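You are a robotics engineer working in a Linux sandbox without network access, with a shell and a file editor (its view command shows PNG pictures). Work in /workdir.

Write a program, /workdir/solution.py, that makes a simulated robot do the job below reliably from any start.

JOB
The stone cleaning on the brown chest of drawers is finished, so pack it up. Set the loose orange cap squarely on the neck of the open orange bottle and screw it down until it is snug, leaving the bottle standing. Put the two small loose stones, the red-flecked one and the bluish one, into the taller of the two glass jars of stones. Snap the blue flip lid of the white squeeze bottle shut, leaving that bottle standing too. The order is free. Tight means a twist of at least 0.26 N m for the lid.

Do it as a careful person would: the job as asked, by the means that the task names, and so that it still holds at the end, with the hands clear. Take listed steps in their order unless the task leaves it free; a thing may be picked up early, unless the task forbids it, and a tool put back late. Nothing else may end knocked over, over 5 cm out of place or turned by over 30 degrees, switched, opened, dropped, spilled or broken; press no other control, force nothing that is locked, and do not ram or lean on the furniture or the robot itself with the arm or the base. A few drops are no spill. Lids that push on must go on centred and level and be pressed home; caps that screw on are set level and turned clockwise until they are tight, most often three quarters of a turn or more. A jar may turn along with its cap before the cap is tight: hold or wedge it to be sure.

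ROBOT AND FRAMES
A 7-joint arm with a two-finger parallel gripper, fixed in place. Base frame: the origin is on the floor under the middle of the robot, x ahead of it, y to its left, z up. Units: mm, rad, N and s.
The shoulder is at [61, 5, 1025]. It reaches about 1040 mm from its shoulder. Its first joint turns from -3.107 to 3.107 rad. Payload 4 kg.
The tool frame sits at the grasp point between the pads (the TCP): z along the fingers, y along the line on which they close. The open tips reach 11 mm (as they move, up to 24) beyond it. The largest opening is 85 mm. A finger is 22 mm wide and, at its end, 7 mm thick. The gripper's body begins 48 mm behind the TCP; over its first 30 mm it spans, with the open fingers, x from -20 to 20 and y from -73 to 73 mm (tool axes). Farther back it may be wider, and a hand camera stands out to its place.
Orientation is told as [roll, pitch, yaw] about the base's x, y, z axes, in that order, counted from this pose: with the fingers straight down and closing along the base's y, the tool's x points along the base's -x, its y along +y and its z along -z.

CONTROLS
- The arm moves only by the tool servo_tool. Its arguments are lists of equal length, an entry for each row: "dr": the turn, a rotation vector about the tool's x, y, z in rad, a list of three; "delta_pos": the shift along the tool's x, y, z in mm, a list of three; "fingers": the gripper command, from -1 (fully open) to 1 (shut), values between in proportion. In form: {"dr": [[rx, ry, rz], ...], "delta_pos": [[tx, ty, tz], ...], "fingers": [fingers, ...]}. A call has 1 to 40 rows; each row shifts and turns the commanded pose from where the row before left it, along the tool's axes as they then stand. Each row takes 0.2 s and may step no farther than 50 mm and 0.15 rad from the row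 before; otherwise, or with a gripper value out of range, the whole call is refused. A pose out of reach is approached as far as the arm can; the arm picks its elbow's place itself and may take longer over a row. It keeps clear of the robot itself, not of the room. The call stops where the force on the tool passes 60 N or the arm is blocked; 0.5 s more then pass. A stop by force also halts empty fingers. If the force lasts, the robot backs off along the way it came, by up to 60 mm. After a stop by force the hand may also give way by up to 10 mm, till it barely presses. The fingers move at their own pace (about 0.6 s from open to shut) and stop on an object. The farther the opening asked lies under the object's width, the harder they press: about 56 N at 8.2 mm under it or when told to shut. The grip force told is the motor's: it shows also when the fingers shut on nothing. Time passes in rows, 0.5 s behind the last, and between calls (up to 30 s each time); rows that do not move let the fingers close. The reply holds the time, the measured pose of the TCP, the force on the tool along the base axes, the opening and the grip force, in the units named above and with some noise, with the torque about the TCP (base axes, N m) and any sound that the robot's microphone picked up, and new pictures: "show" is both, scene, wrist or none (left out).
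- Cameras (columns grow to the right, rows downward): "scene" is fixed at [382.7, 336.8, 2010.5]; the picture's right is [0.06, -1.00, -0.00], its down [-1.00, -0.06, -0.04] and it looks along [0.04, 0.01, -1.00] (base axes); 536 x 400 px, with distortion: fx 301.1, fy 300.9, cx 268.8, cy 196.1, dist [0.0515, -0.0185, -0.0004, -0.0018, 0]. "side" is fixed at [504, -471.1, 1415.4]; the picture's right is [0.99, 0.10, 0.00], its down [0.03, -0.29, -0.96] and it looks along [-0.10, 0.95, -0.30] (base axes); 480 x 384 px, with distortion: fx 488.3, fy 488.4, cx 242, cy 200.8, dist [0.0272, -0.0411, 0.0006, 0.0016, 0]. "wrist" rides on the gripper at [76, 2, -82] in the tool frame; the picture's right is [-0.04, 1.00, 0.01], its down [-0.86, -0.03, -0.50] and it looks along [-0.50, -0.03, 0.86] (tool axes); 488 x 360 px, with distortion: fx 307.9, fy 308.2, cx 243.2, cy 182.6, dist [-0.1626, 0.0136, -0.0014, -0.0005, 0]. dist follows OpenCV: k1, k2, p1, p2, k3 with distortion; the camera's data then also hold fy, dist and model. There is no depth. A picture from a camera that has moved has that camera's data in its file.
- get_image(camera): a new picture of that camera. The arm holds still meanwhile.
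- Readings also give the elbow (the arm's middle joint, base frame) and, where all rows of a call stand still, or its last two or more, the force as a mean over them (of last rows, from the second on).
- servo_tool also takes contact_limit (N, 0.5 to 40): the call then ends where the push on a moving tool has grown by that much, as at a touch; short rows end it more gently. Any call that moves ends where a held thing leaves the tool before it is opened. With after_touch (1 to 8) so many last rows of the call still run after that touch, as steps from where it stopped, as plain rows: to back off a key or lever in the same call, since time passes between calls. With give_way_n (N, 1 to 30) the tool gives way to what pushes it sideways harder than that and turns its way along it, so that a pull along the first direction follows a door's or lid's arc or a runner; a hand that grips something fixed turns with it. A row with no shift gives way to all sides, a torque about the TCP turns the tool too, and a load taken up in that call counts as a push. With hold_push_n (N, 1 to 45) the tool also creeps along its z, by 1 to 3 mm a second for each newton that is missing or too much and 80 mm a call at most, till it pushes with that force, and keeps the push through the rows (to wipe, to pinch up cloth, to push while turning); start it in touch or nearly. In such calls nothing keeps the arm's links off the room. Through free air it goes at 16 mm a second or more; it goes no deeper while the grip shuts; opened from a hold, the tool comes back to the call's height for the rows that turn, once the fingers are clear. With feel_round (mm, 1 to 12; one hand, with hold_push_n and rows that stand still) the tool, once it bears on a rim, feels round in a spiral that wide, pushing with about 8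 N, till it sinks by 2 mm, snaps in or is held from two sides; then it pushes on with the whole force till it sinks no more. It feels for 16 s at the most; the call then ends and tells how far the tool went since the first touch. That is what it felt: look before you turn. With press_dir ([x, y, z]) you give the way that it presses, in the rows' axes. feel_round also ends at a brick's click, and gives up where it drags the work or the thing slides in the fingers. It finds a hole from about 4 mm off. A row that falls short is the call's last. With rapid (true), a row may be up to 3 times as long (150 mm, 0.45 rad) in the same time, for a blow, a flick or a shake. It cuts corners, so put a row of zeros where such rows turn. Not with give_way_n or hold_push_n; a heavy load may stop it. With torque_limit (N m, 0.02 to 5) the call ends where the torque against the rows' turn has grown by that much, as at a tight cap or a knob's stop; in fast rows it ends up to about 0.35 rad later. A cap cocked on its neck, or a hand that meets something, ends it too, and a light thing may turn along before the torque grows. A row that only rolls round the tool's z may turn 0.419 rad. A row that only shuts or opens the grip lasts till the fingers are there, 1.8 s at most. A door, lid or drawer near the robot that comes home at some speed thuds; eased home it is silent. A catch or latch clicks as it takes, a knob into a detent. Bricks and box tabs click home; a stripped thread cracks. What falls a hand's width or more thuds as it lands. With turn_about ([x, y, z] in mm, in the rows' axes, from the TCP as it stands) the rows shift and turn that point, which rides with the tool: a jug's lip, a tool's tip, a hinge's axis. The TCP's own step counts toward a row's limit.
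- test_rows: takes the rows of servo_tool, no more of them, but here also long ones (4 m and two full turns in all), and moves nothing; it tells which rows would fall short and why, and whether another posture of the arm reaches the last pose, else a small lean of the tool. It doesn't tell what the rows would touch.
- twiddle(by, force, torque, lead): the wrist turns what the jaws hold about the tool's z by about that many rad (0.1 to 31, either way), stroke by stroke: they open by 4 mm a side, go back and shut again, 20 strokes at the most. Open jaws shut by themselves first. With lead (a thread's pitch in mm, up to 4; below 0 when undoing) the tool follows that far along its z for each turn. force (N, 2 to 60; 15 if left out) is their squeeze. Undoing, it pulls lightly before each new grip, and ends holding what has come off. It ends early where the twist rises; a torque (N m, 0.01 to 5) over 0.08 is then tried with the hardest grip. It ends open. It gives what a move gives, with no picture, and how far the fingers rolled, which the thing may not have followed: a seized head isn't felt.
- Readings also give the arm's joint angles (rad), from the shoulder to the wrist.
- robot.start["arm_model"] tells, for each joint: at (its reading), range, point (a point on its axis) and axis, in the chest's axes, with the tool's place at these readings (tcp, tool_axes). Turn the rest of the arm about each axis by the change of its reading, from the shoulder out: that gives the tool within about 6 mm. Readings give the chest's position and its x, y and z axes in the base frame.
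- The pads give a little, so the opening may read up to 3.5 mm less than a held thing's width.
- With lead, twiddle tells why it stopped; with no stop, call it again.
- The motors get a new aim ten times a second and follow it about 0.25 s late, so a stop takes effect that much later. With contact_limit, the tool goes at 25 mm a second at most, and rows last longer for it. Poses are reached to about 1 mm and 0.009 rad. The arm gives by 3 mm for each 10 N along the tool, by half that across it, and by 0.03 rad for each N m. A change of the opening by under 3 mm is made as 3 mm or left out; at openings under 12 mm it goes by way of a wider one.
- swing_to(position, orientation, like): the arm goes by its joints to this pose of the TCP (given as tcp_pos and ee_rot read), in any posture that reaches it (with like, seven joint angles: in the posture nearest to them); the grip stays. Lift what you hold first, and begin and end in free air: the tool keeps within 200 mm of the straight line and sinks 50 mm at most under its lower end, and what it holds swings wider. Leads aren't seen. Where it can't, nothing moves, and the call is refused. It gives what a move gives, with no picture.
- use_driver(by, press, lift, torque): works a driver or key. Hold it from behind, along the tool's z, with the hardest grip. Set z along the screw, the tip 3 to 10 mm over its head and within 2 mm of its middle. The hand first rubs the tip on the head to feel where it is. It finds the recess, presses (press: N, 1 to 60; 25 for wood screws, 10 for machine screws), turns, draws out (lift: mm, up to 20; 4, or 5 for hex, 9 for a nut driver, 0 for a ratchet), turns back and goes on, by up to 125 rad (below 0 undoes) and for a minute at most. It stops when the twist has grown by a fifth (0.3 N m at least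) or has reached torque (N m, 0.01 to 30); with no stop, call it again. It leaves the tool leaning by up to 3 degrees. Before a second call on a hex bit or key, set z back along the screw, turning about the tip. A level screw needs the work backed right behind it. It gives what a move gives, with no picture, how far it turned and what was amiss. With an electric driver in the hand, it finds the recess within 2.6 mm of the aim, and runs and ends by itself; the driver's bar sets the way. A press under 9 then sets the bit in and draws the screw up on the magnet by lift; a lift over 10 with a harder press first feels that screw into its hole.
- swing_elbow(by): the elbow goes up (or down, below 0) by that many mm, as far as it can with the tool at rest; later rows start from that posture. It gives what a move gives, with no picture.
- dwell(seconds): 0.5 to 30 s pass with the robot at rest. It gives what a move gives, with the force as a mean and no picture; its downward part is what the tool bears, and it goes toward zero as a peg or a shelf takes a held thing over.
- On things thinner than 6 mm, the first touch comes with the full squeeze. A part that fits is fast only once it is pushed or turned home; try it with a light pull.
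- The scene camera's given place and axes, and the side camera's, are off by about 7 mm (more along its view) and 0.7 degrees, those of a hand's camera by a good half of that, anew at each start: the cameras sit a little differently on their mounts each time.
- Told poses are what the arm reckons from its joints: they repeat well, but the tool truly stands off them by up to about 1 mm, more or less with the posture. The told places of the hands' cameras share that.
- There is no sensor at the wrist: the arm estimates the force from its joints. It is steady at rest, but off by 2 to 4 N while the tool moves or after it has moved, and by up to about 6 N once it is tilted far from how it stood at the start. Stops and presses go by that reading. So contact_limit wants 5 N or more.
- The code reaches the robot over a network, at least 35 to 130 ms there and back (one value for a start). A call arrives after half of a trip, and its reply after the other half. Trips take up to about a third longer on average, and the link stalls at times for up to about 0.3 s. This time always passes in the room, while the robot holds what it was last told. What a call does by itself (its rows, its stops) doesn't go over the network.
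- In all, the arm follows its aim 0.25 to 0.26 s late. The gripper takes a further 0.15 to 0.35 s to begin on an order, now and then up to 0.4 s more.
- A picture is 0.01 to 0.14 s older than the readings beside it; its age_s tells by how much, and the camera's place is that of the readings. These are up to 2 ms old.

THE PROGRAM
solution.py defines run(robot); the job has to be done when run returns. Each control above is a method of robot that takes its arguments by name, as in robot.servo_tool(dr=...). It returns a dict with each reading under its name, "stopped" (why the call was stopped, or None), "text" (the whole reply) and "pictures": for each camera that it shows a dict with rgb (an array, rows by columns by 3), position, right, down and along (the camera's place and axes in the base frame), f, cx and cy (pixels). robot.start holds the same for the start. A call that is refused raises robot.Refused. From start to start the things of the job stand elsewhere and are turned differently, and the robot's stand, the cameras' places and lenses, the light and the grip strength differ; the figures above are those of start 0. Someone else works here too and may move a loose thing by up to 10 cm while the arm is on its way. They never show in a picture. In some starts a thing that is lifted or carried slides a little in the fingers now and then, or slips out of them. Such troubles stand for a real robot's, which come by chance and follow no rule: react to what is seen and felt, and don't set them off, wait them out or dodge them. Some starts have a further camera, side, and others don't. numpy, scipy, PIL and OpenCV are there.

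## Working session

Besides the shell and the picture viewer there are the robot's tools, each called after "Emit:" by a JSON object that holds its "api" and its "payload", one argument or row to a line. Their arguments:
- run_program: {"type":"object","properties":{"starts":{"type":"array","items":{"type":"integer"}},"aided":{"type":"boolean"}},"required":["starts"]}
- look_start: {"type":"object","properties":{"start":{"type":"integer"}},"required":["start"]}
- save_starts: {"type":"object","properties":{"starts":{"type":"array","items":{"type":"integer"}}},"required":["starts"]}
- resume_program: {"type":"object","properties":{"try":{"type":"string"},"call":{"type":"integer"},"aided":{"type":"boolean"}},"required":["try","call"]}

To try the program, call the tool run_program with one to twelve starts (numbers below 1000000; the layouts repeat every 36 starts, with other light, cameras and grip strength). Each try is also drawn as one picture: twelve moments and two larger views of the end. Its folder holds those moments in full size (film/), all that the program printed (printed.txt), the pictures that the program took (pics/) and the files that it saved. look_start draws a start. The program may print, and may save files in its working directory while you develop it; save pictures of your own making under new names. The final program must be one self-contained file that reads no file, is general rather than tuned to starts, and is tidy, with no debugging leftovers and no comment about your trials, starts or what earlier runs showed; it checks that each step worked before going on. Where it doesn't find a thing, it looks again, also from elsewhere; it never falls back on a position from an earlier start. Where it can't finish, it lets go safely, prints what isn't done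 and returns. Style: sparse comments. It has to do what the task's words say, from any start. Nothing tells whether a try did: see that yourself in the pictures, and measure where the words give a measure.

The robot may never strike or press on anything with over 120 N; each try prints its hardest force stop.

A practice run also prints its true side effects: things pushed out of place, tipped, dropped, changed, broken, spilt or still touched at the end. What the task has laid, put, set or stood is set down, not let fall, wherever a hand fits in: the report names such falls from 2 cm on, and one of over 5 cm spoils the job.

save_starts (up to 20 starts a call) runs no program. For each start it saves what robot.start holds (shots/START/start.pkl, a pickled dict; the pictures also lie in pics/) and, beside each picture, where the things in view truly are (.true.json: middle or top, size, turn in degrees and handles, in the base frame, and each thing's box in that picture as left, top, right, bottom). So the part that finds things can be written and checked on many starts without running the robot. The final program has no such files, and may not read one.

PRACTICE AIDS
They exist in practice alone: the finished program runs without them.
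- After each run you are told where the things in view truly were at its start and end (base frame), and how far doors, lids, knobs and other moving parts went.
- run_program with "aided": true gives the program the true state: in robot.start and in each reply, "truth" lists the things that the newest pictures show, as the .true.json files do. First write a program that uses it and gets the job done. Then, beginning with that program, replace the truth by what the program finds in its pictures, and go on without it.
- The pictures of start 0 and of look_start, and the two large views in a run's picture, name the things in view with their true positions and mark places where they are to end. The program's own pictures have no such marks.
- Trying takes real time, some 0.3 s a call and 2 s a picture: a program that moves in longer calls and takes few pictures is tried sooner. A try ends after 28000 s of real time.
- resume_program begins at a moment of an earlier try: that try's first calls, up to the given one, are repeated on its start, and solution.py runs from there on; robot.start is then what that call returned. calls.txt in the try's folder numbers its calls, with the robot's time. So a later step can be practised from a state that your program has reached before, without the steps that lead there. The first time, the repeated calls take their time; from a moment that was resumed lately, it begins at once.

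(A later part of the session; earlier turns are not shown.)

```bash
cd /workdir && cat src/10_geom.py src/25_top.py src/27_room.py src/30_calib.py src/35_map.py
```

```text
"""Cap the orange bottle, put the two loose stones into the tall jar and snap the flip lid shut."""
import collections
import functools
import itertools

import cv2
import numpy as np
from scipy import ndimage, optimize
from scipy.spatial.transform import Rotation

UP = np.array([0.0, 0.0, 1.0])
DOWN = np.diag([-1.0, 1.0, -1.0])
OPEN = 85.0
MAST = np.array([-68.0, 177.0])  # the post on the robot's own base
TIGHT = 0.26  # N m
JAR_HEIGHTS = 4.13, 3.45  # of the tall and the short jar, in radii
CAP_PITCHES = np.arange(-12, 17) * 0.05
BLIND_PITCH = 0.42  # beyond it, a held cap hides the bottle from the hand camera
RED_STONE, BLUE_STONE, CAP = "red-flecked stone", "bluish stone", "orange cap"
JAR, BOTTLE, LID = "tall jar", "orange bottle", "flip lid"


class Trouble(Exception):
    """A step did not work; it may be tried again."""


# ---------------------------------------------------------------- geometry

def norm(v):
    return np.linalg.norm(v, axis=-1)


def unit(v):
    v = np.asarray(v, float)
    return v / np.maximum(norm(v), 1e-9)[..., None]


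def rot(vector):
    return cv2.Rodrigues(np.asarray(vector, float))[0]


def rotvec(matrix):
    return Rotation.from_matrix(matrix).as_rotvec()


def wrap(angle):
    return (angle + np.pi) % (2 * np.pi) - np.pi


def heading(angle):
    return np.stack([np.cos(angle), np.sin(angle), np.zeros_like(angle)], -1)


def bearing(v):
    return np.arctan2(v[..., 1], v[..., 0])


def around(count):
    return np.arange(count) * 2 * np.pi / count


def combinations(*ranges):
    return np.stack(np.meshgrid(*ranges), -1).reshape(-1, len(ranges))


def near(points, place, radius):
    return norm(points[..., :2] - place[:2]) < radius


def at_height(point, z):
    return np.array([point[0], point[1], z], float)


def tool_axes(yaw, pitch=0.0, roll=0.0):
    """Fingers down, the hand camera towards `yaw`; a positive pitch swings the tips that way."""
    angles = np.stack(np.broadcast_arrays(yaw + np.pi, pitch + np.pi, roll), -1)
    return Rotation.from_euler("ZYX", angles).as_matrix()


def tip_reach(width):
    """How far the finger tips lie beyond the TCP at this opening."""
    return np.sqrt(57.5 ** 2 - (width / 2 - 5.7) ** 2) - 33.2


def finger_boxes(width):
    tip, y = tip_reach(width), width / 2
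    boxes = [((-11, 11), (y, y + 7.5), (tip - 38, tip)),
             ((-19.5, 19.5), (y, y + 16), (tip - 58, tip - 38)),
             ((-14, 14), (y, y + 31), (tip - 70, tip - 50)),
             ((-19.5, 19.5), (0.3 * y, y + 14), (-75, tip - 56)),
             ((-14, 14), (y, 52 + 0.5 * y), (-70, tip - 72)),
             ((-14, 14), (0, 62 + 0.25 * y), (-95, tip - 88))]
    return boxes + [(xs, (-ys[1], -ys[0]), zs) for xs, ys, zs in boxes]


def box_points(box, step):
    axes = [np.linspace(lo, hi, int(np.ceil((hi - lo) / step)) + 1) for lo, hi in box]
    grid = np.stack(np.meshgrid(*axes, indexing="ij"), -1)
    shell = np.ones(grid.shape[:3], bool)
    shell[1:-1, 1:-1, 1:-1] = False
    return grid[shell]


@functools.cache
def hand_points(width):
    """Points on the surface of the fingers, the hand's fittings and the wrist, in the tool frame."""
    fittings = [((62, 103), (-21, 21), (-112, -70)), ((40, 62), (-15, 15), (-122, -95)),
                ((-57, -38), (-21, 21), (-120, -76)), ((40, 82), (-46, 46), (-162, -133))]
    tube = [heading(around(14)) * (39 if z > -250 else 48) + UP * z for z in range(-85, -370, -25)]
    return np.vstack([box_points(b, 22) for b in finger_boxes(width) + fittings] + tube)


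class View:
    """A picture with its camera; the columns of `axes` are right, down and along."""

    def __init__(self, picture):
        self.rgb = np.ascontiguousarray(picture["rgb"], np.uint8)
        self.told_eye = np.array(picture["position"], float)
        self.told_axes = Rotation.from_matrix(
            np.column_stack([picture["right"], picture["down"], picture["along"]])).as_matrix()
        self.eye, self.axes = self.told_eye, self.told_axes
        self.focal = np.array([picture["f"], picture.get("fy", picture["f"])], float)
        self.centre = np.array([picture["cx"], picture["cy"]], float)
        self.dist = np.array(picture.get("dist", np.zeros(5)), float)
        self.size = np.array(self.rgb.shape[1::-1])
        self.usable = np.ones(self.rgb.shape[:2], bool)

    def correct(self, mount):
        self.eye = self.told_eye + self.told_axes @ mount[:3]
        self.axes = self.told_axes @ rot(mount[3:])

    def distort(self, x, y):
        k1, k2, p1, p2, k3 = self.dist
        r2 = np.minimum(x * x + y * y, 3.0)
        gain = 1 + r2 * (k1 + r2 * (k2 + r2 * k3))
        return (x * gain + 2 * p1 * x * y + p2 * (r2 + 2 * x * x),
                y * gain + 2 * p2 * x * y + p1 * (r2 + 2 * y * y))

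    def project(self, points):
        local = (np.asarray(points) - self.eye) @ self.axes
        depth = np.maximum(local[..., 2], 1e-3)
        x, y = local[..., 0] / depth, local[..., 1] / depth
        pixels = np.stack(self.distort(x, y), -1) * self.focal + self.centre
        return np.where((x * x + y * y < 1.9)[..., None], pixels, -1e3)

    def rays(self, pixels):
        """Directions of these pixels in the camera's own axes."""
        seen = (np.asarray(pixels, float) - self.centre) / self.focal
        flat = seen.copy()
        for _ in range(25):
            flat = np.clip(flat + seen - np.stack(self.distort(flat[..., 0], flat[..., 1]), -1), -2, 2)
        return unit(np.concatenate([flat, np.ones_like(flat[..., :1])], -1))

    def on_level(self, pixels, z):
        rays = self.rays(pixels) @ self.axes.T
        return self.eye + rays * ((z - self.eye[2]) / np.minimum(rays[..., 2:], -1e-3))

    def sample(self, image, points):
        """The image's values where these points show; 0 outside of it."""
        pixels = self.project(points).astype(np.float32)
        grid = pixels.reshape(-1, pixels.shape[-2] if pixels.ndim > 1 else 1, 2)
        values = cv2.remap(np.asarray(image, np.float32), grid, None, cv2.INTER_LINEAR)
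        return values.reshape(pixels.shape[:-1] + image.shape[2:])

    def sees(self, points):
        return self.sample(self.usable, points) > 0.99

    def cover(self, points):
        """Mask of the convex outline of these points."""
        mask = np.zeros(self.rgb.shape[:2], np.uint8)
        pixels = self.project(points)
        pixels = pixels[pixels[:, 0] > -999]
        if len(pixels):
            cv2.fillConvexPoly(mask, cv2.convexHull(np.round(pixels).astype(np.int32)), 1)
        return mask > 0

    def mask_fingers(self, position, axes, width):
        for box in finger_boxes(width):
            grown = [(lo - 5, hi + 5) for lo, hi in box]
            self.usable &= ~self.cover(position + box_points(grown, 10) @ axes.T)


# ---------------------------------------------------------------- the chest's top

def disc(radius):
    return cv2.getStructuringElement(cv2.MORPH_ELLIPSE, (2 * radius + 1,) * 2)


def morph(mask, operation, radius):
    return cv2.morphologyEx(mask.astype(np.uint8), operation, disc(radius)) > 0


def largest(mask, weights=None, share=1.0):
    """The biggest patch of a mask, and any others that have this share of its size."""
    labels, count = ndimage.label(mask)
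    if not count:
        return mask
    sizes = ndimage.sum(mask if weights is None else weights, labels, range(1, count + 1))
    return np.isin(labels, 1 + np.flatnonzero(sizes >= share * sizes.max()))


def log_colour(rgb, blur=0.7):
    """Per pixel: redness log(R/G), blueness log(B/G) and log brightness."""
    r, g, b = np.log(cv2.GaussianBlur(rgb.astype(np.float32), (0, 0), blur) + 6).transpose(2, 0, 1)
    return np.dstack([r - g, b - g, (r + g) / 2])


class Top:
    """The chest's top: a level rectangle whose second axis points to the wall behind it."""

    def __init__(self, points, z, shoulder):
        (x, y), size, angle = cv2.minAreaRect(points[:, :2].astype(np.float32))
        self.z = z
        self.centre = np.array([x, y, z])
        back = heading(np.radians(angle) + (np.pi / 2 if size[0] > size[1] else 0))
        self.back = back if back @ (self.centre - shoulder) > 0 else -back
        self.along = np.cross(self.back, UP)
        self.axes = np.column_stack([self.along, self.back, UP])
        self.half = np.array([max(size), min(size)]) / 2

    def rise_to(self, z):
        self.z = self.centre[2] = z

    def point(self, local):
        return self.centre + np.asarray(local, float) @ self.axes.T

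    def local(self, points):
        return (points - self.centre) @ self.axes

    def grid(self, step, margin=0.0):
        x, y = (np.arange(-half, half, s) for half, s in zip(self.half + margin, np.broadcast_to(step, 2)))
        return self.point(np.stack(np.meshgrid(x, y, [0.0], indexing="ij"), -1)[:, :, 0])

    def holds(self, points, margin=0.0):
        return np.all(np.abs(self.local(points)[..., :2]) < self.half - margin, -1)


def rough_top(scene, shoulder):
    """The big brown patch in the overhead picture, put at a common furniture height."""
    rows, columns = np.indices(scene.rgb.shape[:2])
    central = np.exp(-((columns - scene.centre[0]) ** 2 + (rows - scene.centre[1]) ** 2) / (2 * 130.0 ** 2))
    colour = log_colour(scene.rgb, 1.5)
    warmth = 3 * colour[..., 0] - colour[..., 1]
    wood = morph(warmth > 0.5 * np.percentile(warmth[central > 0.7], 80), cv2.MORPH_OPEN, 2)
    wood = ndimage.binary_fill_holes(morph(wood, cv2.MORPH_CLOSE, 3))
    wood = largest(morph(wood, cv2.MORPH_OPEN, 8), central, 0.25)
    if wood.sum() < 3000:
        raise Trouble("the chest of drawers is not in view")
    z = 800.0
    return Top(scene.on_level(np.argwhere(wood)[::5, ::-1], z), z, shoulder)


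class Room:
    """Distances to the robot's mast, to the two walls of the chest's corner and to whatever stands on it."""

    CELL = 4.0

    def __init__(self, top, heights):
        """`heights` gives, for points of the top, how high above them things reach."""
        self.top = top
        self.low = np.array([-top.half[0] - 220, -top.half[1] - 220, -30.0])
        high = np.array([top.half[0] + 40, top.half[1] + 40, 500.0])
        x, y, z = (np.arange(lo, hi, self.CELL) for lo, hi in zip(self.low, high))
        local = np.stack(np.meshgrid(x, y, [0.0], indexing="ij"), -1)[:, :, 0]
        grid = top.point(local)
        level = heights(grid)
        level = np.where(level > 0, level, -25.0)
        level[np.any(local[..., :2] > top.half + 10, -1) | near(grid, MAST, 40)] = np.inf
        self.distance = (ndimage.distance_transform_edt(z > level[..., None]).astype(np.float32) - 0.5) * self.CELL

    def gaps(self, positions, axes, body):
        """The body's least distance from anything, for each of these poses."""
        turns = self.top.axes.T @ axes / self.CELL
        starts = (self.top.local(positions) - self.low) / self.CELL
        parts = ((turns[i:i + 500] @ body.T + starts[i:i + 500, :, None]).swapaxes(0, 1)
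                 for i in range(0, max(len(starts), 1), 500))
        return np.concatenate([ndimage.map_coordinates(self.distance, cells, order=1, mode="nearest").min(1)
                               for cells in parts])

    def clearance(self, poses, body):
        return self.gaps(*map(np.array, zip(*poses)), body).min()


def ceiling(top, points):
    """How high anything on the chest may reach: the picture at the wall is taller than the rest."""
    return np.where(top.local(points)[..., 1] > top.half[1] - 110, 0.41, 0.35) * top.z * top.holds(points, -30)


# ---------------------------------------------------------------- the hand camera's true place

class Calibration:
    """Finds how the hand camera really sits, from features that its pictures share."""

    SPREAD = np.array([3.5, 3.5, 6.0, 0.006, 0.006, 0.006])

    def __init__(self):
        self.mount = np.zeros(6)
        self.views, self.features, self.pairs = [], [], []
        self.sift = cv2.SIFT_create(900, contrastThreshold=0.012, edgeThreshold=8, enable_precise_upscale=True)

    def add(self, view):
        grey = cv2.cvtColor(view.rgb, cv2.COLOR_RGB2GRAY)
        keys, codes = self.sift.detectAndCompute(grey, morph(view.usable, cv2.MORPH_ERODE, 4).astype(np.uint8))
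        if len(keys) < 10:
            return
        rays = view.rays([key.pt for key in keys])
        for other, (other_rays, other_codes) in zip(self.views, self.features):
            if norm(other.eye - view.eye) < 25:
                continue
            matches = np.array([(a.queryIdx, a.trainIdx) for a, b in cv2.BFMatcher().knnMatch(codes, other_codes, 2)
                                if a.distance < 0.8 * b.distance], int).reshape(-1, 2)
            a, b = rays[matches[:, 0]], other_rays[matches[:, 1]]
            good = np.abs(self.misses(view, other, a, b)) < 9
            if good.sum() >= 6:
                self.pairs.append((view, other, a[good], b[good]))
        self.views.append(view)
        self.features.append((rays, codes))

    @staticmethod
    def misses(first, second, a, b):
        """By about how many pixels matched rays pass each other."""
        base = unit(second.eye - first.eye)
        a, b = np.cross(a @ first.axes.T, base), np.cross(b @ second.axes.T, base)
        return first.focal[0] * (np.cross(a, b) @ base) / np.sqrt(norm(a) ** 2 + norm(b) ** 2 + 1e-6)

    def solve(self):
        def residuals(scaled):
            for view in self.views:
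                view.correct(scaled * self.SPREAD)
            parts = [(self.misses(*pair), min(1, 40 / len(pair[2]))) for pair in self.pairs]
            return np.concatenate([np.sign(e) * np.sqrt(w * np.log1p((e / soft) ** 2)) for e, w in parts] + [scaled])

        scaled = self.mount / self.SPREAD
        for soft in (2.0, 0.5):
            scaled = optimize.least_squares(residuals, scaled, ftol=1e-5, max_nfev=25).x
        self.mount = scaled * self.SPREAD
        for view in self.views:
            view.correct(self.mount)


def top_height(views, top):
    """The level at which the wood grain of all pictures falls into one."""
    grains = []
    for view in views:
        colour = log_colour(view.rgb, 0.8)
        grain = colour[..., 2] - cv2.GaussianBlur(colour[..., 2], (0, 0), 3)
        grain /= np.sqrt(cv2.GaussianBlur(grain ** 2, (0, 0), 5)) + 0.005
        grains.append(grain * (view.usable & (colour[..., 0] > 0.12)))
    grid = top.grid((9.0, 2.5))

    def agreement(z):
        stack = np.array([view.sample(grain, grid + UP * (z - top.z)) for view, grain in zip(views, grains)])
        return np.sum(stack.sum(0) ** 2) - np.sum(stack ** 2)

    z = max(top.z + np.arange(-150, 150, 4.0), key=agreement)
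    return max(z + np.arange(-4, 4, 0.25), key=agreement)


# ---------------------------------------------------------------- what stands on the chest

def classify(view, top):
    """Sort a picture's pixels by how their colour differs from the wood's."""
    colour = log_colour(view.rgb)
    grid = top.grid(6.0, -20)
    samples = view.sample(colour, grid)[view.sees(grid)]
    samples = samples[(samples[:, 0] > 0.15) & (samples[:, 1] < 0.03) & (samples[:, 1] > -0.55)]
    view.tint = colour - np.median(samples if len(samples) > 50 else colour.reshape(-1, 3), 0)
    red, blue, light = cv2.GaussianBlur(view.tint, (0, 0), 0.7).transpose(2, 0, 1)
    view.pale = 0.82 * blue - 0.57 * red
    pink = 0.57 * blue + 0.82 * red
    view.pink = np.where(view.rgb[..., 0] > 240, np.maximum(pink, 0), pink)
    odd = (view.pale < -0.13) | (view.pale > 0.21) | (np.abs(view.pink) > 0.06)
    wood = (~odd & view.usable).astype(np.float32)
    lighter, bluer = (c - cv2.blur(c * wood, (81, 81)) / (cv2.blur(wood, (81, 81)) + 1e-3) for c in (light, blue))
    odd |= lighter > 0.3
    view.bare = ~morph(morph(odd, cv2.MORPH_OPEN, 1), cv2.MORPH_CLOSE, 2) & view.usable
    view.orange = 0.5 * np.clip(light, 0, 0.5) - blue > 0.33
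    view.warm = odd & (view.pale < 0.05) & (blue < 0.1)
    view.stony = (~view.bare | (bluer > 0.08)) & (view.tint[..., 1] > 0)
    view.blue = blue > 0.55
    view.grey = (view.pale > 0.24) & (np.abs(pink + 0.08) < 0.17) & ~view.blue
    whitish = (view.pale > np.where(odd, 0.06, 0.17)) & (view.pale < 0.52)
    view.plush = morph(whitish | (pink > 0.2) & (blue > 0.1) & (blue < 0.45), cv2.MORPH_CLOSE, 3)


def share(views, kind, points, weights=None):
    """Of the pictures that see each point, the share that show this kind of pixel there."""
    hits, seen = 0.0, 1e-6
    for view in views:
        values = view.sample(np.dstack([getattr(view, kind) * view.usable, view.usable]), points)
        weight = 1.0 if weights is None else weights(view, points)
        hits, seen = hits + weight * values[..., 0], seen + weight * values[..., 1]
    return hits / (np.maximum(seen, min(3, len(views))) if weights is None else seen)


def steepness(view, points):
    return np.exp(-(norm((points - view.eye)[..., :2]) / (view.eye - points)[..., 2] / 0.45) ** 2) + 1e-3


def exact_top(views, top, shoulder):
    grid = top.grid(4.0, (150, 100))
    bare = share(views, "bare", grid)
    whole = largest(morph(morph(bare > 0.3, cv2.MORPH_OPEN, 4), cv2.MORPH_CLOSE, 6), share=0.3)
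    return Top(grid[whole & morph(bare > 0.5, cv2.MORPH_OPEN, 4)], top.z, shoulder)
```

Emit:
{"api": "run_program", "payload": {
  "starts": [1009,1012,1017,1023,1025,1034,1037,1019]
}}

```text
start 1009: the program ran to its end; ended at 486 s after 257 calls; force stops 0; side effects: none; picture: runs/041_start1009/film.png
truly, at the start (base frame, mm): cleaner bottle middle [545.0, 262.0, 871.0], turned -147.0 degrees; jasper stone middle [394.0, 250.0, 764.0], turned -73.0 degrees; tall jar middle [504.0, 398.0, 864.0], turned -75.0 degrees; sodalite stone middle [333.0, 268.0, 763.0], turned -21.0 degrees; cream cleanser flip lid middle [880.0, 340.0, 953.0], turned to 125.2 degrees (shut 0.0, open 150.0); field stone middle [502.0, 398.0, 902.0], turned 47.0 degrees; field stone middle [507.0, 396.0, 876.0], turned 82.0 degrees; wooden urn middle [253.0, 340.0, 841.0], turned -93.0 degrees
truly, at the end (base frame, mm): cleaner bottle middle [543.0, 261.0, 871.0], turned -147.0 degrees; jasper stone middle [540.0, 380.0, 768.0], turned 68.0 degrees; tall jar middle [504.0, 398.0, 864.0], turned -75.0 degrees; sodalite stone middle [506.0, 396.0, 925.0], turned -38.0 degrees; cream cleanser flip lid middle [848.0, 342.0, 943.0], turned to -0.0 degrees (shut 0.0, open 150.0); cream cleanser middle [849.0, 342.0, 846.0], turned -94.0 degrees; field stone middle [769.0, 446.0, 850.0], turned 153.0 degrees; field stone middle [768.0, 445.0, 823.0], turned -73.0 degrees; short jar middle [767.0, 445.0, 834.0], turned -95.0 degrees; lid middle [543.0, 261.0, 979.0], turned 11.0 degrees; field stone middle [766.0, 443.0, 797.0], turned 105.0 degrees; field stone middle [765.0, 445.0, 770.0], turned -69.0 degrees; baseball glove middle [1021.0, 385.0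, 824.0], turned -93.0 degrees; model car middle [858.0, 492.0, 765.0], turned -93.0 degrees; field stone middle [502.0, 399.0, 902.0], turned 46.0 degrees; field stone middle [507.0, 396.0, 876.0], turned 82.0 degrees
truly, parts that move: cream cleanser flip lid turns from 0 (shut) to 150 (open) degrees: 125.2 at the start, -0 to 125.2 on the way, -0 at the end; piano key c eight slides from 0 (shut) to 9 (open) mm: -0 at the start, -0 to -0 on the way, -0 at the end; corner chest top drawer slides from 0 (shut) to 283 (open) mm: 0 at the start, 0 to 0 on the way, 0 at the end; piano key b seven slides from 0 (shut) to 9 (open) mm: -0 at the start, -0 to -0 on the way, -0 at the end
orange cap: done
red-flecked stone: done
bluish stone: done
flip lid: done

start 1012: the program ran to its end; ended at 1049 s after 578 calls; force stops 0; side effects: none; picture: runs/041_start1012/film.png
truly, at the start (base frame, mm): cleaner bottle middle [387.0, 639.0, 995.0], turned 158.0 degrees; jasper stone middle [421.0, 458.0, 873.0], turned 108.0 degrees; tall jar middle [534.0, 467.0, 988.0], turned -167.0 degrees; sodalite stone middle [507.0, 573.0, 873.0], turned -5.0 degrees; cream cleanser flip lid middle [454.0, 56.0, 1096.0], turned to 145.3 degrees (shut 0.0, open 150.0); cream cleanser middle [457.0, 99.0, 974.0], turned 176.0 degrees; field stone middle [514.0, 287.0, 971.0], turned 82.0 degrees; baseball glove middle [505.0, -98.0, 947.0], turned 176.0 degrees; field stone middle [512.0, 287.0, 941.0], turned -145.0 degrees; short jar middle [511.0, 288.0, 953.0], turned -166.0 degrees; model car middle [628.0, 87.0, 874.0], turned 176.0 degrees; field stone middle [509.0, 289.0, 911.0], turned 34.0 degrees; field stone middle [511.0, 290.0, 881.0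], turned -140.0 degrees; lid middle [397.0, 293.0, 875.0], turned 173.0 degrees; mounted sketch middle [703.0, 328.0, 1032.0], turned -93.0 degrees; field stone middle [535.0, 469.0, 1031.0], turned -45.0 degrees
truly, at the end (base frame, mm): cleaner bottle middle [394.0, 645.0, 995.0], turned 151.0 degrees; jasper stone middle [542.0, 471.0, 1058.0], turned -10.0 degrees; tall jar middle [534.0, 467.0, 988.0], turned -167.0 degrees; sodalite stone middle [490.0, 450.0, 1004.0], turned -106.0 degrees; cream cleanser flip lid middle [457.0, 99.0, 1091.0], turned to -0.0 degrees (shut 0.0, open 150.0); cream cleanser middle [457.0, 99.0, 974.0], turned 176.0 degrees; field stone middle [514.0, 287.0, 971.0], turned 82.0 degrees; field stone middle [512.0, 287.0, 941.0], turned -145.0 degrees; short jar middle [511.0, 288.0, 953.0], turned -166.0 degrees; baseball glove middle [505.0, -98.0, 947.0], turned 176.0 degrees; field stone middle [509.0, 289.0, 911.0], turned 34.0 degrees; field stone middle [511.0, 290.0, 881.0], turned -140.0 degrees; model car middle [628.0, 87.0, 874.0], turned 176.0 degrees; mounted sketch middle [703.0, 328.0, 1032.0], turned -93.0 degrees; field stone middle [535.0, 469.0, 1031.0], turned -45.0 degrees; field stone middle [533.0, 463.0, 1001.0], turned -9.0 degrees
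truly, parts that move: cream cleanser flip lid turns from 0 (shut) to 150 (open) degrees: 145.3 at the start, -0 to 145.3 on the way, -0 at the end; corner chest top drawer slides from 0 (shut) to 322 (open) mm: 0 at the start, 0 to 0 on the way, 0 at the end
orange cap: the cap did not go over the neck
orange cap: done
red-flecked stone: done
bluish stone: done
flip lid: done

start 1017: the program ran to its end; ended at 590 s after 305 calls; force stops 0; side effects: none; picture: runs/041_start1017/film.png
truly, at the start (base frame, mm): cleaner bottle middle [309.0, 334.0, 885.0], turned -26.0 degrees; jasper stone middle [375.0, 216.0, 777.0], turned -155.0 degrees; tall jar middle [458.0, 313.0, 879.0], turned 168.0 degrees; sodalite stone middle [423.0, 418.0, 777.0], turned 80.0 degrees; cream cleanser flip lid middle [416.0, -66.0, 991.0], turned to 103.9 degrees (shut 0.0, open 150.0); field stone middle [425.0, 99.0, 864.0], turned 12.0 degrees; cream cleanser middle [417.0, -38.0, 869.0], turned 179.0 degrees; field stone middle [425.0, 100.0, 837.0], turned 145.0 degrees; short jar middle [426.0, 101.0, 848.0], turned 124.0 degrees; field stone middle [426.0, 103.0, 811.0], turned -36.0 degrees; mounted sketch middle [587.0, 160.0, 914.0], turned -90.0 degrees; field stone middle [459.0, 315.0, 917.0], turned -70.0 degrees; field stone middle [455.0, 311.0, 890.0], turned -35.0 degrees; field stone middle [427.0, 101.0, 784.0], turned 150.0 degrees; lid middle [309.0, 109.0, 779.0], turned 174.0 degrees; field stone middle [460.0, 313.0, 864.0], turned -122.0 degrees
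truly, at the end (base frame, mm): cleaner bottle middle [307.0, 330.0, 885.0], turned -25.0 degrees; jasper stone middle [495.0, 304.0, 869.0], turned 115.0 degrees; tall jar middle [458.0, 314.0, 879.0], turned 168.0 degrees; sodalite stone middle [432.0, 283.0, 785.0], turned 121.0 degrees; cream cleanser flip lid middle [417.0, -38.0, 976.0], turned to -0.0 degrees (shut 0.0, open 150.0); cream cleanser middle [417.0, -38.0, 869.0], turned 179.0 degrees; field stone middle [425.0, 99.0, 864.0], turned 12.0 degrees; field stone middle [425.0, 100.0, 837.0], turned 145.0 degrees; short jar middle [426.0, 101.0, 848.0], turned 124.0 degrees; field stone middle [426.0, 103.0, 811.0], turned -36.0 degrees; baseball glove middle [467.0, -209.0, 844.0], turned 179.0 degrees; mounted sketch middle [587.0, 160.0, 914.0], turned -90.0 degrees; field stone middle [427.0, 101.0, 784.0], turned 150.0 degrees; model car middle [568.0, -41.0, 778.0], turned 179.0 degrees; lid middle [307.0, 330.0, 994.0], turned -128.0 degrees; field stone middle [458.0, 316.0, 917.0], turned -70.0 degrees
truly, parts that move: cream cleanser flip lid turns from 0 (shut) to 150 (open) degrees: 103.9 at the start, -0 to 103.9 on the way, -0 at the end; piano key c eight slides from 0 (shut) to 9 (open) mm: -0 at the start, -0 to -0 on the way, -0 at the end; corner chest top drawer slides from 0 (shut) to 284 (open) mm: 0 at the start, 0 to 0 on the way, 0 at the end
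orange cap: done
red-flecked stone: done
bluish stone: done
flip lid: done

start 1023: the program ran to its end; ended at 489 s after 246 calls; force stops 0; side effects: none; picture: runs/041_start1023/film.png
truly, at the start (base frame, mm): cleaner bottle middle [423.0, -36.0, 1007.0], turned -13.0 degrees; jasper stone middle [387.0, 79.0, 885.0], turned -64.0 degrees; tall jar middle [584.0, 137.0, 1000.0], turned 168.0 degrees; sodalite stone middle [771.0, 204.0, 884.0], turned -164.0 degrees; cream cleanser flip lid middle [500.0, -304.0, 1102.0], turned to 124.3 degrees (shut 0.0, open 150.0); field stone middle [566.0, -83.0, 983.0], turned 29.0 degrees; field stone middle [566.0, -81.0, 953.0], turned 162.0 degrees; short jar middle [567.0, -80.0, 965.0], turned 141.0 degrees; lid middle [463.0, -135.0, 886.0], turned 173.0 degrees; field stone middle [566.0, -78.0, 923.0], turned -19.0 degrees; field stone middle [586.0, 139.0, 1044.0], turned -70.0 degrees; field stone middle [580.0, 134.0, 1013.0], turned -35.0 degrees; cream cleanser middle [502.0, -268.0, 979.0], turned 176.0 degrees; field stone middle [568.0, -79.0, 893.0], turned 167.0 degrees; field stone middle [587.0, 137.0, 983.0], turned -122.0 degrees; field stone middle [578.0, 138.0, 953.0], turned 176.0 degrees
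truly, at the end (base frame, mm): cleaner bottle middle [423.0, -36.0, 1007.0], turned -15.0 degrees; jasper stone middle [568.0, 93.0, 890.0], turned 156.0 degrees; tall jar middle [584.0, 137.0, 1000.0], turned 168.0 degrees; sodalite stone middle [605.0, 180.0, 1060.0], turned -17.0 degrees; cream cleanser flip lid middle [503.0, -268.0, 1091.0], turned to -0.0 degrees (shut 0.0, open 150.0); lid middle [423.0, -36.0, 1132.0], turned -70.0 degrees; cream cleanser middle [502.0, -268.0, 979.0], turned 176.0 degrees; field stone middle [566.0, -83.0, 983.0], turned 29.0 degrees; field stone middle [566.0, -81.0, 953.0], turned 162.0 degrees; short jar middle [567.0, -80.0, 965.0], turned 141.0 degrees; field stone middle [566.0, -78.0, 923.0], turned -19.0 degrees; baseball glove middle [550.0, -466.0, 961.0], turned 176.0 degrees; field stone middle [568.0, -79.0, 893.0], turned 167.0 degrees; model car middle [675.0, -280.0, 886.0], turned 176.0 degrees; mounted sketch middle [737.0, -14.0, 1031.0], turned -100.0 degrees; field stone middle [586.0, 139.0, 1044.0], turned -71.0 degrees
truly, parts that move: cream cleanser flip lid turns from 0 (shut) to 150 (open) degrees: 124.3 at the start, -0 to 124.3 on the way, -0 at the end; corner chest top drawer slides from 0 (shut) to 324 (open) mm: 0 at the start, 0 to 0 on the way, 0 at the end
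orange cap: done
red-flecked stone: done
bluish stone: done
flip lid: done

start 1025: the program ran to its end; ended at 492 s after 247 calls; force stops 0; side effects: none; picture: runs/041_start1025/film.png
truly, at the start (base frame, mm): cleaner bottle middle [272.0, -502.0, 892.0], turned 107.0 degrees; jasper stone middle [260.0, -413.0, 783.0], turned -144.0 degrees; tall jar middle [418.0, -416.0, 886.0], turned 171.0 degrees; sodalite stone middle [261.0, -143.0, 783.0], turned -60.0 degrees; cream cleanser flip lid middle [351.0, -792.0, 994.0], turned to 110.0 degrees (shut 0.0, open 150.0); field stone middle [420.0, -414.0, 925.0], turned -68.0 degrees; field stone middle [415.0, -418.0, 898.0], turned -32.0 degrees; field stone middle [421.0, -416.0, 871.0], turned -119.0 degrees; wooden urn middle [365.0, -171.0, 869.0], turned 175.0 degrees; field stone middle [413.0, -415.0, 844.0], turned 179.0 degrees
truly, at the end (base frame, mm): cleaner bottle middle [273.0, -500.0, 892.0], turned 104.0 degrees; jasper stone middle [435.0, -449.0, 790.0], turned 2.0 degrees; tall jar middle [418.0, -416.0, 886.0], turned 171.0 degrees; sodalite stone middle [400.0, -376.0, 789.0], turned 15.0 degrees; cream cleanser flip lid middle [354.0, -762.0, 980.0], turned to -0.0 degrees (shut 0.0, open 150.0); cream cleanser middle [354.0, -762.0, 874.0], turned 177.0 degrees; lid middle [273.0, -500.0, 1003.0], turned -65.0 degrees; field stone middle [418.0, -572.0, 871.0], turned 19.0 degrees; field stone middle [417.0, -570.0, 844.0], turned 152.0 degrees; short jar middle [419.0, -569.0, 855.0], turned 131.0 degrees; field stone middle [418.0, -567.0, 817.0], turned -29.0 degrees; baseball glove middle [399.0, -938.0, 847.0], turned 177.0 degrees; field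 stone middle [420.0, -568.0, 790.0], turned 157.0 degrees; mounted sketch middle [560.0, -555.0, 919.0], turned -88.0 degrees; model car middle [507.0, -772.0, 788.0], turned 177.0 degrees; field stone middle [420.0, -414.0, 925.0], turned -67.0 degrees
truly, parts that move: cream cleanser flip lid turns from 0 (shut) to 150 (open) degrees: 110 at the start, 0 to 110 on the way, -0 at the end; piano key a sharp seven slides from 0 (shut) to 10 (open) mm: -0 at the start, -0 to -0 on the way, -0 at the end; piano key g sharp seven slides from 0 (shut) to 10 (open) mm: -0 at the start, -0 to -0 on the way, -0 at the end; piano key c eight slides from 0 (shut) to 10 (open) mm: -0 at the start, -0 to -0 on the way, -0 at the end; piano key b seven slides from 0 (shut) to 10 (open) mm: -0 at the start, -0 to -0 on the way, -0 at the end; piano key f sharp seven slides from 0 (shut) to 10 (open) mm: -0 at the start, -0 to -0 on the way, -0 at the end; piano key a seven slides from 0 (shut) to 10 (open) mm: -0 at the start, -0 to -0 on the way, -0 at the end; piano key g seven slides from 0 (shut) to 10 (open) mm: -0 at the start, -0 to -0 on the way, -0 at the end
orange cap: done
red-flecked stone: done
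bluish stone: done
flip lid: done

start 1034: the program ran to its end; ended at 471 s after 242 calls; force stops 0; side effects: none; picture: runs/041_start1034/film.png
truly, at the start (base frame, mm): cleaner bottle middle [330.0, 187.0, 841.0], turned -6.0 degrees; jasper stone middle [325.0, 364.0, 737.0], turned -28.0 degrees; tall jar middle [476.0, 322.0, 836.0], turned -160.0 degrees; sodalite stone middle [341.0, 288.0, 737.0], turned 3.0 degrees; cream cleanser flip lid middle [430.0, -63.0, 920.0], turned to 135.2 degrees (shut 0.0, open 150.0); field stone middle [476.0, 324.0, 873.0], turned -38.0 degrees; field stone middle [443.0, 73.0, 821.0], turned 25.0 degrees; field stone middle [474.0, 319.0, 847.0], turned -3.0 degrees; mounted sketch middle [583.0, 221.0, 861.0], turned -105.0 degrees; field stone middle [442.0, 75.0, 795.0], turned 158.0 degrees; short jar middle [444.0, 76.0, 806.0], turned 136.0 degrees; field stone middle [478.0, 323.0, 821.0], turned -90.0 degrees; cream cleanser middle [428.0, -30.0, 818.0], turned -177.0 degrees; field stone middle [443.0, 78.0, 770.0], turned -24.0 degrees; field stone middle [471.0, 320.0, 795.0], turned -152.0 degrees
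truly, at the end (base frame, mm): cleaner bottle middle [331.0, 187.0, 842.0], turned -4.0 degrees; jasper stone middle [496.0, 288.0, 742.0], turned 28.0 degrees; tall jar middle [476.0, 322.0, 836.0], turned -160.0 degrees; sodalite stone middle [469.0, 358.0, 885.0], turned -61.0 degrees; cream cleanser flip lid middle [428.0, -30.0, 913.0], turned to -0.0 degrees (shut 0.0, open 150.0); cream cleanser middle [428.0, -30.0, 818.0], turned -177.0 degrees; field stone middle [443.0, 73.0, 821.0], turned 25.0 degrees; lid middle [331.0, 187.0, 948.0], turned -121.0 degrees; field stone middle [442.0, 75.0, 795.0], turned 158.0 degrees; short jar middle [444.0, 76.0, 806.0], turned 136.0 degrees; field stone middle [443.0, 78.0, 770.0], turned -24.0 degrees; field stone middle [444.0, 77.0, 744.0], turned 162.0 degrees; baseball glove middle [489.0, -193.0, 798.0], turned -177.0 degrees; model car middle [575.0, -21.0, 743.0], turned -177.0 degrees; mounted sketch middle [583.0, 221.0, 861.0], turned -105.0 degrees; field stone middle [476.0, 324.0, 873.0], turned -38.0 degrees
truly, parts that move: cream cleanser flip lid turns from 0 (shut) to 150 (open) degrees: 135.2 at the start, -0 to 135.2 on the way, -0 at the end; corner chest top drawer slides from 0 (shut) to 276 (open) mm: 0 at the start, 0 to 0 on the way, 0 at the end
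orange cap: done
red-flecked stone: done
bluish stone: done
flip lid: done

start 1037: the program ran to its end; ended at 650 s after 381 calls; force stops 0; side effects: none; picture: runs/041_start1037/film.png
truly, at the start (base frame, mm): cleaner bottle middle [277.0, -572.0, 995.0], turned -33.0 degrees; jasper stone middle [336.0, -424.0, 874.0], turned -157.0 degrees; tall jar middle [426.0, -461.0, 988.0], turned -171.0 degrees; sodalite stone middle [242.0, -165.0, 873.0], turned -154.0 degrees; cream cleanser flip lid middle [330.0, -869.0, 1082.0], turned to 121.5 degrees (shut 0.0, open 150.0); wooden urn middle [364.0, -219.0, 961.0], turned 155.0 degrees; piano key c eight middle [342.0, 75.0, 823.0], slid to -0.0 (shut 0.0, open 11.0); piano key a sharp seven middle [375.0, 111.0, 834.0], slid to -0.0 (shut 0.0, open 11.0); piano key b seven middle [339.0, 99.0, 823.0], slid to -0.0 (shut 0.0, open 11.0); piano key g sharp seven middle [377.0, 136.0, 834.0], slid to -0.0 (shut 0.0, open 11.0); piano key a seven middle [333.0, 127.0, 823.0], slid to -0.0 (shut 0.0, open 11.0); piano key f sharp seven middle [379.0, 161.0, 834.0], slid to -0.0 (shut 0.0, open 11.0); sock rabbit middle [529.0, -295.0, 990.0], turned -69.0 degrees; piano key g seven middle [335.0, 152.0, 823.0], slid to -0.0 (shut 0.0, open 11.0); piano key f seven middle [345.0, 178.0, 823.0], slid to -0.0 (shut 0.0, open 11.0); piano key d sharp seven middle [383.0, 211.0, 834.0], slid to -0.0 (shut 0.0, open 11.0)
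truly, at the end (base frame, mm): cleaner bottle middle [273.0, -573.0, 995.0], turned -36.0 degrees; jasper stone middle [473.0, -457.0, 977.0], turned -122.0 degrees; tall jar middle [426.0, -462.0, 988.0], turned -171.0 degrees; sodalite stone middle [461.0, -488.0, 882.0], turned 7.0 degrees; cream cleanser flip lid middle [333.0, -835.0, 1071.0], turned to -0.0 degrees (shut 0.0, open 150.0); lid middle [273.0, -573.0, 1118.0], turned -94.0 degrees; cream cleanser middle [333.0, -836.0, 964.0], turned 176.0 degrees; field stone middle [397.0, -717.0, 971.0], turned 32.0 degrees; field stone middle [396.0, -715.0, 941.0], turned 165.0 degrees; short jar middle [397.0, -714.0, 953.0], turned 144.0 degrees; field stone middle [396.0, -712.0, 911.0], turned -16.0 degrees; field stone middle [398.0, -713.0, 882.0], turned 170.0 degrees; baseball glove middle [379.0, -1032.0, 944.0], turned 175.0 degrees; field stone middle [426.0, -459.0, 1031.0], turned -49.0 degrees; model car middle [503.0, -849.0, 874.0], turned 175.0 degrees; field stone middle [423.0, -465.0, 1001.0], turned -14.0 degrees
truly, parts that move: cream cleanser flip lid turns from 0 (shut) to 150 (open) degrees: 121.5 at the start, -0 to 121.5 on the way, -0 at the end; piano key c eight slides from 0 (shut) to 11 (open) mm: -0 at the start, -0 to -0 on the way, -0 at the end; piano key a sharp seven slides from 0 (shut) to 11 (open) mm: -0 at the start, -0 to -0 on the way, -0 at the end; piano key b seven slides from 0 (shut) to 11 (open) mm: -0 at the start, -0 to -0 on the way, -0 at the end; piano key g sharp seven slides from 0 (shut) to 11 (open) mm: -0 at the start, -0 to -0 on the way, -0 at the end; piano key a seven slides from 0 (shut) to 11 (open) mm: -0 at the start, -0 to -0 on the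 way, -0 at the end; piano key f sharp seven slides from 0 (shut) to 11 (open) mm: -0 at the start, -0 to -0 on the way, -0 at the end; piano key g seven slides from 0 (shut) to 11 (open) mm: -0 at the start, -0 to -0 on the way, -0 at the end
orange cap: done
red-flecked stone: done
bluish stone: done
flip lid: done

start 1019: the program ran to its end; ended at 560 s after 311 calls; force stops 0; side effects: none; picture: runs/041_start1019/film.png
truly, at the start (base frame, mm): cleaner bottle middle [406.0, -624.0, 892.0], turned 8.0 degrees; jasper stone middle [238.0, -575.0, 782.0], turned -122.0 degrees; tall jar middle [382.0, -501.0, 886.0], turned 174.0 degrees; sodalite stone middle [351.0, -371.0, 782.0], turned 111.0 degrees; cream cleanser flip lid middle [247.0, -856.0, 974.0], turned to 123.6 degrees (shut 0.0, open 150.0); wooden urn middle [329.0, -242.0, 868.0], turned 175.0 degrees; sock rabbit middle [489.0, -320.0, 901.0], turned -115.0 degrees; field stone middle [383.0, -499.0, 925.0], turned -64.0 degrees; field stone middle [379.0, -503.0, 898.0], turned -28.0 degrees; field stone middle [384.0, -501.0, 871.0], turned -115.0 degrees
truly, at the end (base frame, mm): cleaner bottle middle [406.0, -626.0, 892.0], turned 6.0 degrees; jasper stone middle [382.0, -463.0, 784.0], turned -167.0 degrees; tall jar middle [382.0, -501.0, 886.0], turned 175.0 degrees; sodalite stone middle [364.0, -539.0, 791.0], turned 30.0 degrees; cream cleanser flip lid middle [256.0, -826.0, 964.0], turned to -0.0 degrees (shut 0.0, open 150.0); cream cleanser middle [256.0, -826.0, 866.0], turned 163.0 degrees; lid middle [406.0, -626.0, 1004.0], turned -130.0 degrees; field stone middle [356.0, -730.0, 871.0], turned 14.0 degrees; field stone middle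 [355.0, -728.0, 844.0], turned 147.0 degrees; short jar middle [357.0, -727.0, 854.0], turned 125.0 degrees; field stone middle [356.0, -725.0, 817.0], turned -35.0 degrees; field stone middle [358.0, -727.0, 789.0], turned 151.0 degrees; field stone middle [384.0, -503.0, 925.0], turned -63.0 degrees; field stone middle [379.0, -504.0, 898.0], turned -26.0 degrees; baseball glove middle [358.0, -1033.0, 845.0], turned 175.0 degrees; field stone middle [384.0, -501.0, 871.0], turned -115.0 degrees
truly, parts that move: cream cleanser flip lid turns from 0 (shut) to 150 (open) degrees: 123.6 at the start, -0 to 123.6 on the way, -0 at the end; piano key d sharp seven slides from 0 (shut) to 10 (open) mm: -0 at the start, -0 to -0 on the way, -0 at the end; piano key c sharp seven slides from 0 (shut) to 10 (open) mm: -0 at the start, -0 to -0 on the way, -0 at the end; piano key f sharp seven slides from 0 (shut) to 10 (open) mm: -0 at the start, -0 to -0 on the way, -0 at the end; piano key d seven slides from 0 (shut) to 10 (open) mm: -0 at the start, -0 to -0 on the way, -0 at the end; piano key e seven slides from 0 (shut) to 10 (open) mm: -0 at the start, -0 to -0 on the way, -0 at the end; piano key a sharp six slides from 0 (shut) to 10 (open) mm: -0 at the start, -0 to -0 on the way, -0 at the end; piano key c seven slides from 0 (shut) to 10 (open) mm: -0 at the start, -0 to -0 on the way, -0 at the end
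orange cap: done
red-flecked stone: done
bluish stone: done
flip lid: done
```

View /workdir/runs/041_start1012/film.png

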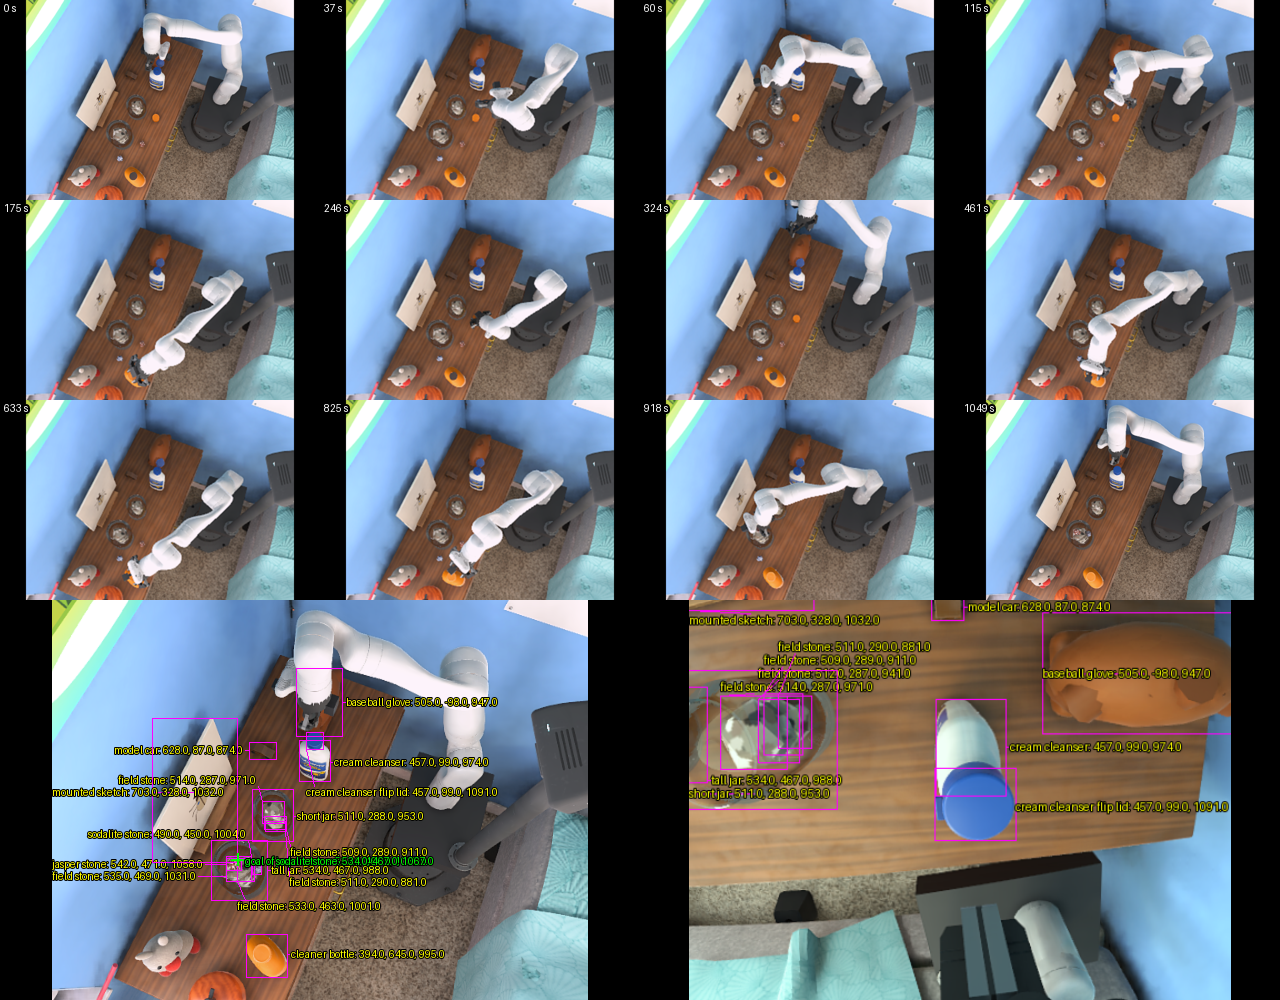

